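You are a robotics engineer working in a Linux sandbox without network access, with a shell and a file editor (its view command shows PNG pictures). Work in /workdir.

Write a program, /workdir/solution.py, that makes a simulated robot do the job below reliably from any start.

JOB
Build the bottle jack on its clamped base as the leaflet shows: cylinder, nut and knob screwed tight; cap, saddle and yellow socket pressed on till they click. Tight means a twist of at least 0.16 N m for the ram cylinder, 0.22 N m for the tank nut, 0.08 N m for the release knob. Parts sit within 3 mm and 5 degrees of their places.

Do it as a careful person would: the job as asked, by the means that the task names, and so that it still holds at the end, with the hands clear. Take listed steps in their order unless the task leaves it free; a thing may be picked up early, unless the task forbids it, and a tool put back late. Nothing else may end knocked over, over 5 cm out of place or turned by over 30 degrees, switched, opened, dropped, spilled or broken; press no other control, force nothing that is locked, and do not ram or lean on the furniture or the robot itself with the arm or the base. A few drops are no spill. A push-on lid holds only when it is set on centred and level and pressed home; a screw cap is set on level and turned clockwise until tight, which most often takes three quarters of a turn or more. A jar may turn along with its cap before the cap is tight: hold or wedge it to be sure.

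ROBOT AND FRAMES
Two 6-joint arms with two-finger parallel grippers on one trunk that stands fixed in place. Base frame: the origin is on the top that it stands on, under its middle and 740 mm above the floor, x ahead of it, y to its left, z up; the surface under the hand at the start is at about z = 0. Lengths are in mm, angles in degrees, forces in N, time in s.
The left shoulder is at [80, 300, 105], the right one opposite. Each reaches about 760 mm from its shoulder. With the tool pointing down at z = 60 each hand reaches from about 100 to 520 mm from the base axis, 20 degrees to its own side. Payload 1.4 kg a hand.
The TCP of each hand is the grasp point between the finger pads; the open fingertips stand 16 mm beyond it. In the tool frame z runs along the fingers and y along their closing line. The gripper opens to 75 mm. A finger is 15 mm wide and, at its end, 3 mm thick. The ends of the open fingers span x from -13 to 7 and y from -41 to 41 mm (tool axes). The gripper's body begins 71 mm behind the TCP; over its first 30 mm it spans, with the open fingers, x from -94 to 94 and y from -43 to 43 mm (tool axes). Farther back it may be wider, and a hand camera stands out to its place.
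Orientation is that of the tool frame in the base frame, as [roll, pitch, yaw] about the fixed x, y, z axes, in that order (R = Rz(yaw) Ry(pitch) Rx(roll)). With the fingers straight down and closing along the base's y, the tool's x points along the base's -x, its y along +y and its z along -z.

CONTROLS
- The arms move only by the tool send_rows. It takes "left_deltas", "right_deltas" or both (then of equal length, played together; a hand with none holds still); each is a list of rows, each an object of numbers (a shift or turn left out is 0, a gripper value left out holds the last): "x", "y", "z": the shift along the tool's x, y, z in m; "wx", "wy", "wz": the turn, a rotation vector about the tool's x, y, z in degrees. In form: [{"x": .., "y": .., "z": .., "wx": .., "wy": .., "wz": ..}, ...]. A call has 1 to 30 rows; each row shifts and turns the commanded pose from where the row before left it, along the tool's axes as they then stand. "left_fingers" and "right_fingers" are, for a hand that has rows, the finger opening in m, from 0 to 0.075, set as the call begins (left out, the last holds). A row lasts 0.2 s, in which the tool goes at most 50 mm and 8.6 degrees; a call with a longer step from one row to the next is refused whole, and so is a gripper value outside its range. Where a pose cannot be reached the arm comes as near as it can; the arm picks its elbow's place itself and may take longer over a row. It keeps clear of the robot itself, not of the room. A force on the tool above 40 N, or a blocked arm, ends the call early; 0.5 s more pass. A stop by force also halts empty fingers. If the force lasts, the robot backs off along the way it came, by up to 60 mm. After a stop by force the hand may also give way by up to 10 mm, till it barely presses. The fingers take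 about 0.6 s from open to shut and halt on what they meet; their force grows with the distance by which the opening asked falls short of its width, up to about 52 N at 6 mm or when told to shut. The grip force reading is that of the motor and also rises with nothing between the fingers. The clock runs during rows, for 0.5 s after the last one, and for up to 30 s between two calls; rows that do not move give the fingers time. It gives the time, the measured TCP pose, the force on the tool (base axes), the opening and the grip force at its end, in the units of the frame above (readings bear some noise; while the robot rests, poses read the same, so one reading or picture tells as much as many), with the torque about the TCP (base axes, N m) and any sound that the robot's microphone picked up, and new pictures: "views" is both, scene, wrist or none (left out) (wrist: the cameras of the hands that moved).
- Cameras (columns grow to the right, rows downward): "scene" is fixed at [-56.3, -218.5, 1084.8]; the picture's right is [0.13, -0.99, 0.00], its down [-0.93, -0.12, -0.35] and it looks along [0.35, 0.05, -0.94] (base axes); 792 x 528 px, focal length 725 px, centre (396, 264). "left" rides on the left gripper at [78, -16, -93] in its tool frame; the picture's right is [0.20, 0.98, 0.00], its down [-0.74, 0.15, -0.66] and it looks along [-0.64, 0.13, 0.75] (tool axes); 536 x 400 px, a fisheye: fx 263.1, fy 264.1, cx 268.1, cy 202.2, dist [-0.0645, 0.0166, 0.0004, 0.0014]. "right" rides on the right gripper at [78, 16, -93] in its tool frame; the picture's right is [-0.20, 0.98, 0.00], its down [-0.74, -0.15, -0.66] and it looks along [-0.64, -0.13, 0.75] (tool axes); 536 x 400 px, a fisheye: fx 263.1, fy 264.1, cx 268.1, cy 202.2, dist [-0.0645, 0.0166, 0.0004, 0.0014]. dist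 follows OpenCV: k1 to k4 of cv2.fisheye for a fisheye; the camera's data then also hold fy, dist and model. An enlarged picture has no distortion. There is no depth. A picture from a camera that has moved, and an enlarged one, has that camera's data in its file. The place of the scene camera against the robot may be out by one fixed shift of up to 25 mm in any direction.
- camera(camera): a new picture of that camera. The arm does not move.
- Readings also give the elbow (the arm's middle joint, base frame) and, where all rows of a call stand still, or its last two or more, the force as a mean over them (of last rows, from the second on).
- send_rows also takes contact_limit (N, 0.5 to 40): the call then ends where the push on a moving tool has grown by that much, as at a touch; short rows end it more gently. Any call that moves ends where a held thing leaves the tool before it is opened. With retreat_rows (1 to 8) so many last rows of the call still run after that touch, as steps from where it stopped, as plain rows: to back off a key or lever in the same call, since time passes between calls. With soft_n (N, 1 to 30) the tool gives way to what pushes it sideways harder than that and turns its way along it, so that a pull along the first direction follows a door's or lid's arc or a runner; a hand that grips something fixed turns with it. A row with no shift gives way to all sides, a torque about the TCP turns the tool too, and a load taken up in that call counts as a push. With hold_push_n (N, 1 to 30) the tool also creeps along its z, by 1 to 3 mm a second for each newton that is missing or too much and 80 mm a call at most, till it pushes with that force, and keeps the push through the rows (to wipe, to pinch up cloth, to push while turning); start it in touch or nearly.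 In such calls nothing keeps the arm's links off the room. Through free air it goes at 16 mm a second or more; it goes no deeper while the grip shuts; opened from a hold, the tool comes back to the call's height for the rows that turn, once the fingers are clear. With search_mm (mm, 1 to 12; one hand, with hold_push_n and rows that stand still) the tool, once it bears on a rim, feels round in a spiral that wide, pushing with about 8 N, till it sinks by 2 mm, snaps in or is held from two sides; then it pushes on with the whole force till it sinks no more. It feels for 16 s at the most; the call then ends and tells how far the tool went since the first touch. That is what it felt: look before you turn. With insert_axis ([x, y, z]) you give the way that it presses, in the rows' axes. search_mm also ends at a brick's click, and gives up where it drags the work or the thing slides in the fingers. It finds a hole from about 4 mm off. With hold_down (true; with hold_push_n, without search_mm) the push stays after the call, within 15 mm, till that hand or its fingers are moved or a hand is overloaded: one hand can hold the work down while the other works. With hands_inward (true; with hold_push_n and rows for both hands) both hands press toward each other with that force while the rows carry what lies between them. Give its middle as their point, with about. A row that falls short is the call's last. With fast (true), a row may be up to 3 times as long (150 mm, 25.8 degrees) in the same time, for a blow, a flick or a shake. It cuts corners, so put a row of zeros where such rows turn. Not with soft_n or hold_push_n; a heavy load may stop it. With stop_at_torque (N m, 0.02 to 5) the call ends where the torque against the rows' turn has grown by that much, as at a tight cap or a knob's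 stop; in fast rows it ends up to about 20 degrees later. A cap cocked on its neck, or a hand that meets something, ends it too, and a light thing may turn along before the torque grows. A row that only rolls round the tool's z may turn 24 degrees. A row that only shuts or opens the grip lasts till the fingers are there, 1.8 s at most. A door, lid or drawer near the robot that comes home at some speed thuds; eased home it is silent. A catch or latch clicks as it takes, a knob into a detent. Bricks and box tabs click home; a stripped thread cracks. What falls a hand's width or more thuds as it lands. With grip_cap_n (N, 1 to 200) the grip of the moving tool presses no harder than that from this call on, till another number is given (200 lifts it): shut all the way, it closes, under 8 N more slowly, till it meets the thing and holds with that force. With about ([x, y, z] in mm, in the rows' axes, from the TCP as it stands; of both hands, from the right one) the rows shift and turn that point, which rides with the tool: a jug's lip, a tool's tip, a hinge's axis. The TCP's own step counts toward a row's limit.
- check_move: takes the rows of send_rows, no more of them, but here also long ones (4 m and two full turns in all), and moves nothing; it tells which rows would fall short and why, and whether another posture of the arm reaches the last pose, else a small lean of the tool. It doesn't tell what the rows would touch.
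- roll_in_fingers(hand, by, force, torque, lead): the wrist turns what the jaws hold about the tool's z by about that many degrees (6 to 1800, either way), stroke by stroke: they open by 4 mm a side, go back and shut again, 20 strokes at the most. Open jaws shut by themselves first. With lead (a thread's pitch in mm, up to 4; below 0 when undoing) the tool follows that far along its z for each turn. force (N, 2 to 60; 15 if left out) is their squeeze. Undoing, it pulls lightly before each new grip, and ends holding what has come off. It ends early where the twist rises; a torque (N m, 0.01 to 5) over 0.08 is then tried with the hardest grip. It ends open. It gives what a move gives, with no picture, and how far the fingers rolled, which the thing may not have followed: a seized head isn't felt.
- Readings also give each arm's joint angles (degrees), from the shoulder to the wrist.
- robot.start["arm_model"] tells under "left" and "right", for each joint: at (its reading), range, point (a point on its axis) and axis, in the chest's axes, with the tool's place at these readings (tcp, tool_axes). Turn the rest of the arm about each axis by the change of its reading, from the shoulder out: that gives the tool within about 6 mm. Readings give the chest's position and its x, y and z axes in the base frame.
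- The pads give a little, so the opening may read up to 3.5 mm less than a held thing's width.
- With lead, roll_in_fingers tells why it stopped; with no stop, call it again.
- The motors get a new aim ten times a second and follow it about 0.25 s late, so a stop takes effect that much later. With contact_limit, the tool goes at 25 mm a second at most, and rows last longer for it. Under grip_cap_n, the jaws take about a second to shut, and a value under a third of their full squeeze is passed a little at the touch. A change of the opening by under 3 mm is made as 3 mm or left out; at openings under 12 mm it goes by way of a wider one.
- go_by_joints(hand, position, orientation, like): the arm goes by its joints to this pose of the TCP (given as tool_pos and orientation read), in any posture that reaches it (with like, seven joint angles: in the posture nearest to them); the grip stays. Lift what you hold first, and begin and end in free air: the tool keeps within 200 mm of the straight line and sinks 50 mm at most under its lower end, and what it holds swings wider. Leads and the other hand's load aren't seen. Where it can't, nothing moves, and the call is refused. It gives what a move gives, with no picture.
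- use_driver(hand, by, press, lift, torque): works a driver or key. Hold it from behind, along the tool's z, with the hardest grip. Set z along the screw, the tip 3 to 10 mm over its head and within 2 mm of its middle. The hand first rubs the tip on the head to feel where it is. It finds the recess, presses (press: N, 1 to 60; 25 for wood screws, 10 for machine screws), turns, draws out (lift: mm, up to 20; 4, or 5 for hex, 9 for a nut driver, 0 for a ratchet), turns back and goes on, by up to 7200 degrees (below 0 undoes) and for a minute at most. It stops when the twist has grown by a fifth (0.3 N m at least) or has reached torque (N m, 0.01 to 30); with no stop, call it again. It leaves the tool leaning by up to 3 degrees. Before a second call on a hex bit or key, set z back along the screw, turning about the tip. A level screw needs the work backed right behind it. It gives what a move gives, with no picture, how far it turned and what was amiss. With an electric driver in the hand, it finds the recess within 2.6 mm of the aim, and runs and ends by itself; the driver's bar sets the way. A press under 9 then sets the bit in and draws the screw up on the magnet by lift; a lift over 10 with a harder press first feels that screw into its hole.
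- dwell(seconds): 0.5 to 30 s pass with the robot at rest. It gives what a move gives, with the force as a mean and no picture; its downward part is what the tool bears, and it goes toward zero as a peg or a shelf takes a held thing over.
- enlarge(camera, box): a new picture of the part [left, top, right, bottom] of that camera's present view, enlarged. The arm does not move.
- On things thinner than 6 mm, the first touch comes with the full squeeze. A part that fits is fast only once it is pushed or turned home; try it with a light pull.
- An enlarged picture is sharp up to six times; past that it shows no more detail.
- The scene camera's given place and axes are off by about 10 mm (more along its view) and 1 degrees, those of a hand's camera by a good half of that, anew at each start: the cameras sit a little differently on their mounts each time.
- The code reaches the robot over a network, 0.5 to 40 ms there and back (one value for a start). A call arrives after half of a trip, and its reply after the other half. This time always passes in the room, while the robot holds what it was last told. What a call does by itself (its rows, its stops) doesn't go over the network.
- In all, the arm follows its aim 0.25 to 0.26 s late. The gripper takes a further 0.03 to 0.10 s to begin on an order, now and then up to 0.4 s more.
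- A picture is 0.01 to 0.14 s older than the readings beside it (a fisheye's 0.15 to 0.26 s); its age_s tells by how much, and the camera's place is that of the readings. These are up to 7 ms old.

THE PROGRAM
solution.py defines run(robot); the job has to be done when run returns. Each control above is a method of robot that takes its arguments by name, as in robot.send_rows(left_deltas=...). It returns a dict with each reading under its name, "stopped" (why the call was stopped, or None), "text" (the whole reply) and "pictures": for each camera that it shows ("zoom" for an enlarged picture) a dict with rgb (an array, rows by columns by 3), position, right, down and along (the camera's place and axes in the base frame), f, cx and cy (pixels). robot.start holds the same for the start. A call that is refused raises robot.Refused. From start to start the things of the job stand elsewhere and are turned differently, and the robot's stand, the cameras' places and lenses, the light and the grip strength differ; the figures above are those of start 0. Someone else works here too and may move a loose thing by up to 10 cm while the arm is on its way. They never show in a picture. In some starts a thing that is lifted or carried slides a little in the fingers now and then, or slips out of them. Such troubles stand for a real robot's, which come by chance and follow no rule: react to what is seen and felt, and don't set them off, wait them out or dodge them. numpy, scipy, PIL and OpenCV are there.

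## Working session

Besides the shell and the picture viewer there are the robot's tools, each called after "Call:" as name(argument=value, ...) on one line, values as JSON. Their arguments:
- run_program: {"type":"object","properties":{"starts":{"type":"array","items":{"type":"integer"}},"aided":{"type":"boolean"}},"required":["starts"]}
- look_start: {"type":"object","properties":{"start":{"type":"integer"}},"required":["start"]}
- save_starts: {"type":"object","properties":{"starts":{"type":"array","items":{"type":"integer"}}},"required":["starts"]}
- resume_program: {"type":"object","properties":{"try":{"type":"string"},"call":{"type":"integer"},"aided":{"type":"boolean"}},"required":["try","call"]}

Start 0 reads:
t: 0.0
left_tool_pos: [397.6, 297.0, 107.3]
left_orientation: [-179.8, -1.3, 180.0]
left_ft_force: [-0.5, -0.1, -0.6]
left_wrist_torque: [-0.04, -0.02, 0.02]
left_gripper_width: 75.1
left_grip_force: 0.1
left_joint angles: [0.4, 25.7, 0.0, 77.2, 78.3, 89.8, 0.4]
left_elbow: [195.0, 299.0, 343.1]
right_tool_pos: [397.3, -297.4, 121.0]
right_orientation: [179.7, -1.8, -179.1]
right_ft_force: [0.2, -0.4, 0.4]
right_wrist_torque: [0.0, 0.02, -0.06]
right_gripper_width: 75.1
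right_grip_force: 0.1
right_joint angles: [0.4, 26.4, 0.0, 73.2, 82.2, 89.7, -0.5]
right_elbow: [197.0, -299.2, 341.8]
chest position: [0.1, -0.1, 104.8]
chest axes: [[1.0, 0.0, 0.0], [0.0, 1.0, 0.0], [0.0, 0.0, 1.0]]
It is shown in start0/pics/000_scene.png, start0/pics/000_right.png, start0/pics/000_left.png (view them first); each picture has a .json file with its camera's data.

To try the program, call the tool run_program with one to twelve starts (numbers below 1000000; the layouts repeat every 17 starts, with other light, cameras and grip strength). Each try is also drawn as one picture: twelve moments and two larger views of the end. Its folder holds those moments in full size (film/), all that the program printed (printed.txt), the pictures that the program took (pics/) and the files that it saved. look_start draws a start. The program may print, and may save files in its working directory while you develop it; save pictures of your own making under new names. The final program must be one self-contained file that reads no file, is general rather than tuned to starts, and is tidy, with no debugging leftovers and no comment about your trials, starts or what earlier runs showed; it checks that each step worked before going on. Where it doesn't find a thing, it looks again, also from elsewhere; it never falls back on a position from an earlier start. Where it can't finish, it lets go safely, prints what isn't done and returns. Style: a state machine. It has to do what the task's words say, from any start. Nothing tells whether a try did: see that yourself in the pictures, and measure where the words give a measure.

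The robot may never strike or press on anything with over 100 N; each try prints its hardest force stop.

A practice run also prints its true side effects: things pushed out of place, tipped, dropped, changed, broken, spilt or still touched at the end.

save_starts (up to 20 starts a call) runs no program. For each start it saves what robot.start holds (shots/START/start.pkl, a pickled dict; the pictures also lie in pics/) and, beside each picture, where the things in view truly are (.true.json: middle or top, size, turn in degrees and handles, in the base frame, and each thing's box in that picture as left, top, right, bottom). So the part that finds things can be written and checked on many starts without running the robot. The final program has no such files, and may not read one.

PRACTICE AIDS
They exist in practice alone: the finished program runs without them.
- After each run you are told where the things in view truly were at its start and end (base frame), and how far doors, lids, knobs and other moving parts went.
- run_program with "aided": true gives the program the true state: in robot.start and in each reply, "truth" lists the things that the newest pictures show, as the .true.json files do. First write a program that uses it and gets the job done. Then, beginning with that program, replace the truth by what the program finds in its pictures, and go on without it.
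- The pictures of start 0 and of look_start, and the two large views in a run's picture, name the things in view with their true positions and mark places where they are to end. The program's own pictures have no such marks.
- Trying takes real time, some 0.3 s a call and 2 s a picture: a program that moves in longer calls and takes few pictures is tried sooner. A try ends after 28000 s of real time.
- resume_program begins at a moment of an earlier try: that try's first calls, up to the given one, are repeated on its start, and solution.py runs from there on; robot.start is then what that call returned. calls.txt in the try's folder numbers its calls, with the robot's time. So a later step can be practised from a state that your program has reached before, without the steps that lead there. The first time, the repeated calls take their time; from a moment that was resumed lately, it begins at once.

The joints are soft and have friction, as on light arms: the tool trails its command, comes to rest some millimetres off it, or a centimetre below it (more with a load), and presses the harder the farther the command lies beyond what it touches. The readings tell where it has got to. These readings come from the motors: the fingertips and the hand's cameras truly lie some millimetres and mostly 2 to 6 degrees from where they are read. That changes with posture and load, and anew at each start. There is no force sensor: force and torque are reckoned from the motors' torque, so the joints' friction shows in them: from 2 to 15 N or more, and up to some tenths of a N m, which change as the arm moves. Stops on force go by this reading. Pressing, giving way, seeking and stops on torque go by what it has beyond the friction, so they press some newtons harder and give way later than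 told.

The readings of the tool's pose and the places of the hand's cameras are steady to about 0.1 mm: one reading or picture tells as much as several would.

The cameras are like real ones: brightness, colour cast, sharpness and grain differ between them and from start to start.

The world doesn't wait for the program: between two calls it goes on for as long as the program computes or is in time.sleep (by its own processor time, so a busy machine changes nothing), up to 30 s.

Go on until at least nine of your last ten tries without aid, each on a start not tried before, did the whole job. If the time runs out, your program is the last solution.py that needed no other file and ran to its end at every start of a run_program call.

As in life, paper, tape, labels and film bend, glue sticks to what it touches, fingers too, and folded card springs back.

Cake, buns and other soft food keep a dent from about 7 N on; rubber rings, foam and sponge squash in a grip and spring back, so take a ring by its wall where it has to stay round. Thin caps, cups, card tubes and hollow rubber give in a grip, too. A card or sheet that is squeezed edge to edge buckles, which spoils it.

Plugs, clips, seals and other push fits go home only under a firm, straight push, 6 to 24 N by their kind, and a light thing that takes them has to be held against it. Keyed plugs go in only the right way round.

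```bash
cd /workdir; ls -laR . | head -50; cat start0/pics/*.json; nproc; free -g; python3 -c "import cv2, scipy, numpy; print(cv2.__version__, scipy.__version__, numpy.__version__)"
```

```text
.:
total 16
drwxr-xr-x  4 agent agent 4096 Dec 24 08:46 .
drwxr-xr-x 22 root  root  4096 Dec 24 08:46 ..
drwxr-xr-x  2 agent agent 4096 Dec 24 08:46 pics
drwxr-xr-x  3 agent agent 4096 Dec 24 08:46 start0

./pics:
total 8
drwxr-xr-x 2 agent agent 4096 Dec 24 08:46 .
drwxr-xr-x 4 agent agent 4096 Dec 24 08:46 ..

./start0:
total 12
drwxr-xr-x 3 agent agent 4096 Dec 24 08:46 .
drwxr-xr-x 4 agent agent 4096 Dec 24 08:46 ..
drwxr-xr-x 2 agent agent 4096 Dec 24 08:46 pics

./start0/pics:
total 1204
drwxr-xr-x 2 agent agent   4096 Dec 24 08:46 .
drwxr-xr-x 3 agent agent   4096 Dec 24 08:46 ..
-rw-r--r-- 1 agent agent    271 Jan  1  1970 000_left.json
-rw-r--r-- 1 agent agent 290268 Jan  1  1970 000_left.png
-rw-r--r-- 1 agent agent    273 Jan  1  1970 000_right.json
-rw-r--r-- 1 agent agent 299313 Jan  1  1970 000_right.png
-rw-r--r-- 1 agent agent    196 Jan  1  1970 000_scene.json
-rw-r--r-- 1 agent agent 615607 Jan  1  1970 000_scene.png
{"position": [322.4, 280.8, 202.1], "right": [-0.2045, 0.9789, 0.0008], "down": [0.7526, 0.1568, 0.6395], "along": [0.6259, 0.1313, -0.7688], "f": 263.1, "cx": 268.1, "cy": 202.2, "fy": 264.1, "dist": [-0.0645, 0.0166, 0.0004, 0.0014], "model": "fisheye", "age_s": 0.221}{"position": [322.6, -282.7, 217.3], "right": [0.186, 0.9825, -0.0017], "down": [0.7613, -0.1431, 0.6325], "along": [0.6212, -0.1189, -0.7746], "f": 263.1, "cx": 268.1, "cy": 202.2, "fy": 264.1, "dist": [-0.0645, 0.0166, 0.0004, 0.0014], "model": "fisheye", "age_s": 0.231}{"position": [-56.3, -218.5, 1084.8], "right": [0.1315, -0.9913, 0.0], "down": [-0.9287, -0.1232, -0.3499], "along":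 [0.3468, 0.046, -0.9368], "f": 725.3, "cx": 396.0, "cy": 264.0, "age_s": 0.039}2
               total        used        free      shared  buff/cache   available
Mem:               3           0           3           0           0           3
Swap:              0           0           0
4.12.0 1.16.1 2.3.5
```

View /workdir/start0/pics/000_scene.png

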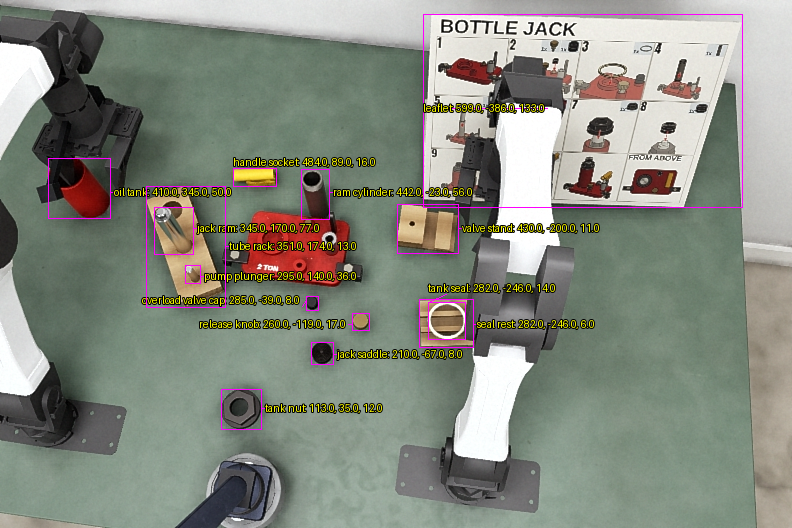

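View /workdir/start0/pics/000_right.png

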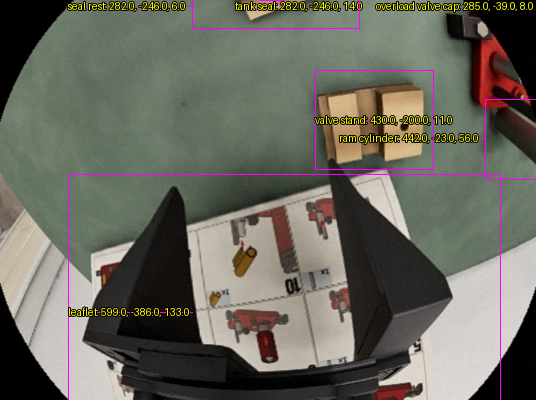

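View /workdir/start0/pics/000_left.png

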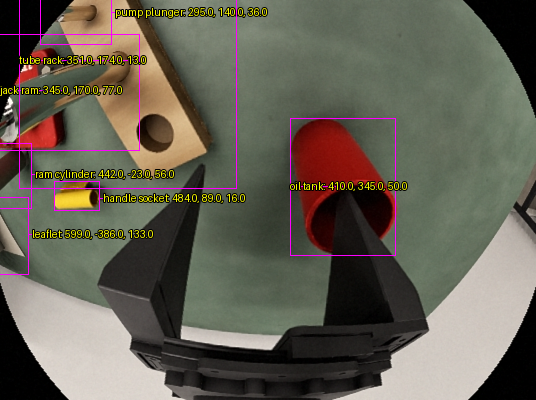

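Call:
save_starts(starts=[0,1,2,3,4,5,6,7,8,9,10,11,12,13,14,15,16])

```text
shots/0: start.pkl, pics/000_scene.true.json, pics/000_right.true.json, pics/000_left.true.json
shots/1: start.pkl, pics/000_scene.true.json, pics/000_right.true.json, pics/000_left.true.json
shots/2: start.pkl, pics/000_scene.true.json, pics/000_right.true.json, pics/000_left.true.json
shots/3: start.pkl, pics/000_scene.true.json, pics/000_right.true.json, pics/000_left.true.json
shots/4: start.pkl, pics/000_scene.true.json, pics/000_right.true.json, pics/000_left.true.json
shots/5: start.pkl, pics/000_scene.true.json, pics/000_right.true.json, pics/000_left.true.json
shots/6: start.pkl, pics/000_scene.true.json, pics/000_right.true.json, pics/000_left.true.json
shots/7: start.pkl, pics/000_scene.true.json, pics/000_right.true.json, pics/000_left.true.json
shots/8: start.pkl, pics/000_scene.true.json, pics/000_right.true.json, pics/000_left.true.json
shots/9: start.pkl, pics/000_scene.true.json, pics/000_right.true.json, pics/000_left.true.json
shots/10: start.pkl, pics/000_scene.true.json, pics/000_right.true.json, pics/000_left.true.json
shots/11: start.pkl, pics/000_scene.true.json, pics/000_right.true.json, pics/000_left.true.json
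shots/12: start.pkl, pics/000_scene.true.json, pics/000_right.true.json, pics/000_left.true.json
shots/13: start.pkl, pics/000_scene.true.json, pics/000_right.true.json, pics/000_left.true.json
shots/14: start.pkl, pics/000_scene.true.json, pics/000_right.true.json, pics/000_left.true.json
shots/15: start.pkl, pics/000_scene.true.json, pics/000_right.true.json, pics/000_left.true.json
shots/16: start.pkl, pics/000_scene.true.json, pics/000_right.true.json, pics/000_left.true.json
```

Call:
look_start(start=1)

```text
t: 0.0
left_tool_pos: [397.4, 297.2, 123.7]
left_orientation: [-179.8, -1.2, -180.0]
left_ft_force: [0.2, -0.5, 1.1]
left_wrist_torque: [0.01, 0.01, -0.01]
left_gripper_width: 74.9
left_grip_force: 0.0
left_joint angles: [0.3, 25.8, 0.0, 73.3, 82.1, 89.8, 0.3]
left_elbow: [195.1, 299.1, 342.8]
right_tool_pos: [299.0, -243.2, 127.8]
right_orientation: [-179.8, -1.5, -180.0]
right_ft_force: [0.1, -0.2, 0.3]
right_wrist_torque: [0.01, 0.03, -0.01]
right_gripper_width: 74.9
right_grip_force: 0.1
right_joint angles: [11.3, 4.9, 0.0, 99.1, 77.5, 89.9, 11.3]
right_elbow: [102.0, -292.2, 368.2]
chest position: [0.2, 0.1, 105.0]
chest axes: [[1.0, 0.0, 0.0], [0.0, 1.0, 0.0], [0.0, 0.0, 1.0]]
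pictures: runs/002_start1/pics/000_scene.png, runs/002_start1/pics/000_right.png, runs/002_start1/pics/000_left.png
```

```bash
cd /workdir; ls shots/0 shots/0/pics; cat shots/0/pics/000_scene.true.json | python3 -m json.tool --compact; python3 -c "
import pickle
d=pickle.load(open('shots/0/start.pkl','rb'))
for k,v in d.items():
    if k=='pictures':
        for c,p in v.items(): print(c,{a:(b if a!='rgb' else b.shape) for a,b in p.items()})
    else: print(k,v)
"
```

```text
shots/0:
pics
start.pkl

shots/0/pics:
000_left.json
000_left.png
000_left.true.json
000_right.json
000_right.png
000_right.true.json
000_scene.json
000_scene.png
000_scene.true.json
{"time_s":0.0,"things":[{"name":"tank seal","centre":[282.0,-246.0,14.0],"size":[58.0,58.0,4.0],"yaw":-81.0,"tilt":0,"foot_top_z":[12.0,16.0],"box":[428,302,465,339]},{"name":"jack ram","centre":[345.0,170.0,77.0],"size":[24.0,24.0,142.0],"yaw":-59.0,"tilt":0,"foot_top_z":[6.0,148.0],"box":[154,207,193,254]},{"name":"oil tank","centre":[410.0,345.0,50.0],"size":[56.0,56.0,100.0],"yaw":-23.0,"tilt":0,"foot_top_z":[0.0,100.0],"box":[48,158,110,218]},{"name":"pump plunger","centre":[295.0,140.0,36.0],"size":[12.0,12.0,60.0],"yaw":-59.0,"tilt":0,"foot_top_z":[6.0,66.0],"box":[185,265,200,283]},{"name":"overload valve cap","centre":[285.0,-39.0,8.0],"size":[18.0,18.0,15.0],"yaw":4.0,"tilt":0,"foot_top_z":[0.0,15.0],"box":[306,296,318,310]},{"name":"release knob","centre":[260.0,-119.0,17.0],"size":[24.0,24.0,33.0],"yaw":131.0,"tilt":0,"foot_top_z":[0.0,33.0],"box":[352,313,369,330]},{"name":"ram cylinder","centre":[442.0,-23.0,56.0],"size":[32.0,32.0,112.0],"yaw":68.0,"tilt":0,"foot_top_z":[0.0,112.0],"box":[301,169,329,219]},{"name":"tank nut","centre":[113.0,35.0,12.0],"size":[56.0,56.0,23.0],"yaw":-74.0,"tilt":0,"foot_top_z":[0.0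,23.0],"box":[221,389,261,429]},{"name":"jack saddle","centre":[210.0,-67.0,8.0],"size":[30.0,30.0,16.0],"yaw":104.0,"tilt":0,"foot_top_z":[0.0,16.0],"box":[311,342,333,364]},{"name":"handle socket","centre":[484.0,89.0,16.0],"size":[19.0,64.0,32.0],"yaw":-169.0,"tilt":0,"foot_top_z":[0.0,32.0],"box":[233,168,276,186]},{"name":"valve stand","centre":[430.0,-200.0,11.0],"size":[90.0,64.0,22.0],"yaw":-90.0,"tilt":0,"foot_top_z":[0.0,22.0],"box":[397,204,458,253]},{"name":"tube rack","centre":[351.0,174.0,13.0],"size":[64.0,186.0,26.0],"yaw":-59.0,"tilt":0,"foot_top_z":[0.0,26.0],"box":[146,186,225,307]},{"name":"seal rest","centre":[282.0,-246.0,6.0],"size":[80.0,72.0,12.0],"yaw":-81.0,"tilt":0,"foot_top_z":[0.0,12.0],"box":[419,299,473,347]},{"name":"leaflet","centre":[599.0,-386.0,133.0],"size":[420.0,193.0,265.0],"yaw":-84.0,"tilt":0,"foot_top_z":[0.0,265.0],"box":[423,14,742,207]}]}
stopped None
text t: 0.0
left_tool_pos: [397.6, 297.0, 107.3]
left_orientation: [-179.8, -1.3, 180.0]
left_ft_force: [-0.5, -0.1, -0.6]
left_wrist_torque: [-0.04, -0.02, 0.02]
left_gripper_width: 75.1
left_grip_force: 0.1
left_joint angles: [0.4, 25.7, 0.0, 77.2, 78.3, 89.8, 0.4]
left_elbow: [195.0, 299.0, 343.1]
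right_tool_pos: [397.3, -297.4, 121.0]
right_orientation: [179.7, -1.8, -179.1]
right_ft_force: [0.2, -0.4, 0.4]
right_wrist_torque: [0.0, 0.02, -0.06]
right_gripper_width: 75.1
right_grip_force: 0.1
right_joint angles: [0.4, 26.4, 0.0, 73.2, 82.2, 89.7, -0.5]
right_elbow: [197.0, -299.2, 341.8]
chest position: [0.1, -0.1, 104.8]
chest axes: [[1.0, 0.0, 0.0], [0.0, 1.0, 0.0], [0.0, 0.0, 1.0]]
t 0.0
left_tool_pos [397.6, 297.0, 107.3]
left_orientation [-179.8, -1.3, 180.0]
left_ft_force [-0.5, -0.1, -0.6]
left_wrist_torque [-0.04, -0.02, 0.02]
left_gripper_width 75.1
left_grip_force 0.1
left_joint angles [0.4, 25.7, 0.0, 77.2, 78.3, 89.8, 0.4]
left_elbow [195.0, 299.0, 343.1]
right_tool_pos [397.3, -297.4, 121.0]
right_orientation [179.7, -1.8, -179.1]
right_ft_force [0.2, -0.4, 0.4]
right_wrist_torque [0.0, 0.02, -0.06]
right_gripper_width 75.1
right_grip_force 0.1
right_joint angles [0.4, 26.4, 0.0, 73.2, 82.2, 89.7, -0.5]
right_elbow [197.0, -299.2, 341.8]
chest position [0.1, -0.1, 104.8]
chest axes [[1.0, 0.0, 0.0], [0.0, 1.0, 0.0], [0.0, 0.0, 1.0]]
scene {'position': array([ -56.3, -218.5, 1084.8]), 'right': array([ 0.1315, -0.9913,  0.    ]), 'down': array([-0.9287, -0.1232, -0.3499]), 'along': array([ 0.3468,  0.046 , -0.9368]), 'f': 725.3, 'cx': 396.0, 'cy': 264.0, 'age_s': 0.039, 'rgb': (528, 792, 3)}
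right {'position': array([ 322.6, -282.7,  217.3]), 'right': array([ 0.186 ,  0.9825, -0.0017]), 'down': array([ 0.7613, -0.1431,  0.6325]), 'along': array([ 0.6212, -0.1189, -0.7746]), 'f': 263.1, 'cx': 268.1, 'cy': 202.2, 'fy': 264.1, 'dist': array([-0.0645,  0.0166,  0.0004,  0.0014]), 'model': 'fisheye', 'age_s': 0.231, 'rgb': (400, 536, 3)}
left {'position': array([322.4, 280.8, 202.1]), 'right': array([-2.045e-01,  9.789e-01,  8.000e-04]), 'down': array([0.7526, 0.1568, 0.6395]), 'along': array([ 0.6259,  0.1313, -0.7688]), 'f': 263.1, 'cx': 268.1, 'cy': 202.2, 'fy': 264.1, 'dist': array([-0.0645,  0.0166,  0.0004,  0.0014]), 'model': 'fisheye', 'age_s': 0.221, 'rgb': (400, 536, 3)}
arm_model {'left': {'at': [0.39, 25.74, 0.0, 77.19, 78.32, 89.78, 0.4], 'range': [[-148.0, 173.0], [-88.0, 118.0], [0.0, 0.0], [2.0, 175.0], [-88.0, 88.0], [2.0, 178.0], [-118.0, 118.0]], 'point': [[60.0, 300.0, -40.9], [80.0, 299.8, 0.0], [80.0, 299.8, 0.0], [194.7, 299.1, 237.8], [446.9, 297.4, 241.5], [484.7, 297.1, 166.6], [444.5, 297.3, 132.2]], 'axis': [[0.0, 0.0, -1.0], [0.0067, 1.0, 0.0], [0.0, 0.0, 0.0], [0.0067, 1.0, 0.0], [0.0067, 1.0, 0.0], [0.9997, -0.0067, -0.0219], [0.0219, 0.0036, 0.9998]], 'slides': [False, False, False, False, False, False, False], 'tcp': [397.6, 296.8, 2.2], 'tool_axes': [[-0.9998, -0.0002, 0.0219], [-0.0003, 1.0, -0.0036], [-0.0219, -0.0036, -0.9998]]}, 'right': {'at': [0.37, 26.39, 0.0, 73.22, 82.16, 89.73, -0.51], 'range': [[-148.0, 173.0], [-88.0, 118.0], [0.0, 0.0], [2.0, 175.0], [-88.0, 88.0], [2.0, 178.0], [-118.0, 118.0]], 'point': [[60.0, -300.0, -40.9], [80.0, -299.8, 0.0], [80.0, -299.8, 0.0], [197.3, -299.1, 236.5], [448.9, -297.5, 254.8], [486.1, -297.2, 179.6], [445.6, -297.3, 145.5]], 'axis': [[0.0, 0.0, 1.0], [-0.0065, 1.0, 0.0], [0.0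, 0.0, 0.0], [-0.0065, 1.0, 0.0], [-0.0065, 1.0, 0.0], [-0.9995, -0.0065, 0.0308], [-0.0308, 0.0045, -0.9995]], 'slides': [False, False, False, False, False, False, False], 'tcp': [397.5, -297.4, 16.0], 'tool_axes': [[-0.9994, -0.0154, 0.0307], [-0.0153, 0.9999, 0.005], [-0.0308, 0.0045, -0.9995]]}}
```

View /workdir/runs/002_start1/pics/000_scene.png

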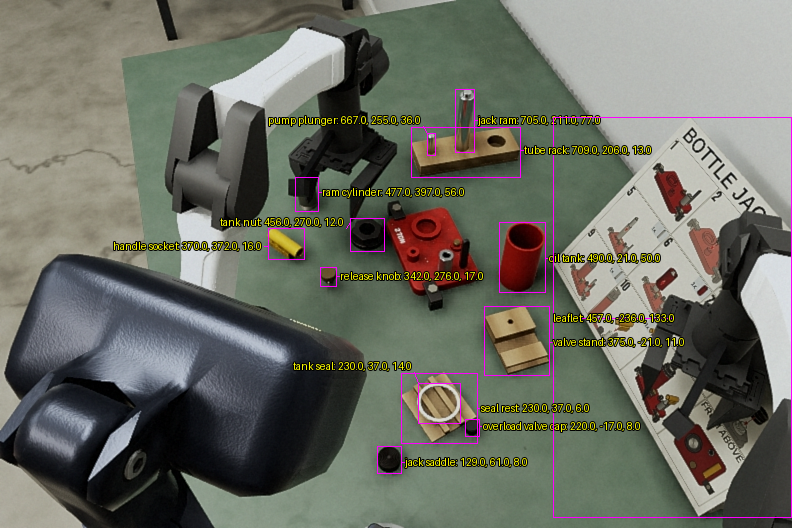

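```bash
cd /workdir; mkdir -p w; cat > w/mont.py <<'E'
import pickle,numpy as np,cv2,json
ims=[]
for s in range(17):
    d=pickle.load(open(f'shots/{s}/start.pkl','rb'))
    im=d['scene']['rgb'][:,:,::-1].copy()
    cv2.putText(im,str(s),(10,40),0,1.3,(0,255,255),3)
    ims.append(im)
    p=d['scene'];print(s,p['position'],p['along'],p['f'],im.shape,d['left_tool_pos'],d['right_tool_pos'],d['chest position'],d['left']['f'],d['right']['f'])
for k in range(0,17,4):
    g=ims[k:k+4]
    while len(g)<4:g.append(np.zeros_like(ims[0]))
    cv2.imwrite(f'w/m{k//4}.png',np.vstack([np.hstack(g[:2]),np.hstack(g[2:])]))
E
python3 w/mont.py
```

```text
Traceback (most recent call last):
  File "/workdir/w/mont.py", line 5, in <module>
    im=d['scene']['rgb'][:,:,::-1].copy()
       ~^^^^^^^^^
KeyError: 'scene'
```

View /workdir/w/m0.png

```text
The path /workdir/w/m0.png does not exist. Please provide a valid path.
```

View /workdir/w/m1.png

```text
The path /workdir/w/m1.png does not exist. Please provide a valid path.
```

View /workdir/w/m2.png

```text
The path /workdir/w/m2.png does not exist. Please provide a valid path.
```

View /workdir/w/m3.png

```text
The path /workdir/w/m3.png does not exist. Please provide a valid path.
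```

```bash
cd /workdir; sed -i "s/d\['scene'\]/d['pictures']['scene']/g; s/d\['left'\]/d['pictures']['left']/; s/d\['right'\]/d['pictures']['right']/" w/mont.py; python3 w/mont.py
```

```text
0 [ -56.3 -218.5 1084.8] [ 0.3468  0.046  -0.9368] 725.3 (528, 792, 3) [397.6, 297.0, 107.3] [397.3, -297.4, 121.0] [0.1, -0.1, 104.8] 263.1 263.1
1 [-188.5 -103.6  864.6] [ 0.572   0.2896 -0.7675] 691.8 (528, 792, 3) [397.4, 297.2, 123.7] [299.0, -243.2, 127.8] [0.2, 0.1, 105.0] 263.1 263.1
2 [ -789.2 -1114.5  1219.6] [ 0.6031  0.5126 -0.6111] 725.3 (528, 792, 3) [398.0, 297.0, 114.0] [397.6, -297.0, 120.9] [0.1, 0.1, 105.0] 263.1 263.1
3 [ -529.9 -1205.6  1155.7] [ 0.5276  0.5857 -0.6152] 725.3 (528, 792, 3) [398.5, 296.7, 117.9] [396.5, -297.1, 123.2] [0.0, -0.2, 105.1] 263.1 263.1
4 [-345.2  602.9  716.9] [ 0.5529 -0.5657 -0.6118] 704.8 (528, 792, 3) [398.6, 298.7, 115.6] [398.2, -296.8, 119.0] [0.0, 0.0, 105.0] 263.1 263.1
5 [105.2 524.5 890.4] [ 0.1733 -0.5226 -0.8348] 500.5 (528, 792, 3) [397.9, 299.6, 117.9] [398.3, -296.9, 120.6] [-0.0, 0.1, 105.0] 263.1 263.1
6 [-879.6 -908.7  728. ] [ 0.7313  0.5897 -0.3427] 725.3 (528, 792, 3) [397.6, 296.7, 113.1] [398.4, -296.7, 119.9] [-0.0, 0.1, 104.9] 263.1 263.1
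7 [-390.  -633.8 1093.9] [ 0.4802  0.4732 -0.7386] 725.3 (528, 792, 3) [397.8, 297.2, 113.0] [397.7, -297.3, 119.4] [0.1, -0.1, 105.0] 263.1 263.1
8 [   4.  -137.5 1066.2] [ 0.2227  0.0976 -0.97  ] 635.7 (528, 792, 3) [397.0, 297.0, 114.3] [397.2, -297.3, 121.4] [-0.0, -0.1, 105.0] 263.1 263.1
9 [-421.4 -576.3 1079.1] [ 0.5827  0.4537 -0.6742] 725.3 (528, 792, 3) [216.5, 612.4, 114.9] [397.4, -297.5, 121.2] [0.0, -0.1, 104.9] 263.1 263.1
10 [-213.9  541.9  886.8] [ 0.5028 -0.3367 -0.7962] 567.3 (528, 792, 3) [397.5, 296.5, 115.8] [396.0, -296.8, 123.2] [-0.0, 0.1, 104.8] 263.1 263.1
11 [-159.4 -195.9 1359.9] [ 0.3318  0.0628 -0.9412] 725.3 (528, 792, 3) [396.9, 296.8, 119.7] [398.7, -297.0, 126.2] [-0.1, -0.1, 105.1] 263.1 263.1
12 [-406.3 -862.9 1036.6] [ 0.5614  0.5144 -0.6483] 725.3 (528, 792, 3) [398.3, 296.8, 111.0] [398.1, -297.4, 120.2] [0.1, -0.2, 104.9] 263.1 263.1
13 [-191.2 -723.9 1183.3] [ 0.3145  0.4751 -0.8218] 725.3 (528, 792, 3) [304.9, 297.4, 134.9] [398.5, -297.7, 128.3] [0.2, 0.1, 104.9] 263.1 263.1
14 [  73.4 -266.2 1096.1] [ 0.2162  0.2544 -0.9426] 474.4 (528, 792, 3) [394.5, 296.9, 112.9] [398.7, -297.1, 119.0] [0.1, 0.2, 105.0] 263.1 263.1
15 [-499.3  794.9  850.5] [ 0.609  -0.5565 -0.5651] 725.3 (528, 792, 3) [398.0, 296.9, 113.3] [397.7, -297.1, 120.0] [0.1, -0.0, 104.9] 263.1 263.1
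16 [   20.7 -1034.4   712.2] [ 0.2686  0.7376 -0.6196] 676.6 (528, 792, 3) [397.1, 297.0, 105.1] [398.6, -297.5, 118.9] [0.1, 0.1, 105.0] 263.1 263.1
```

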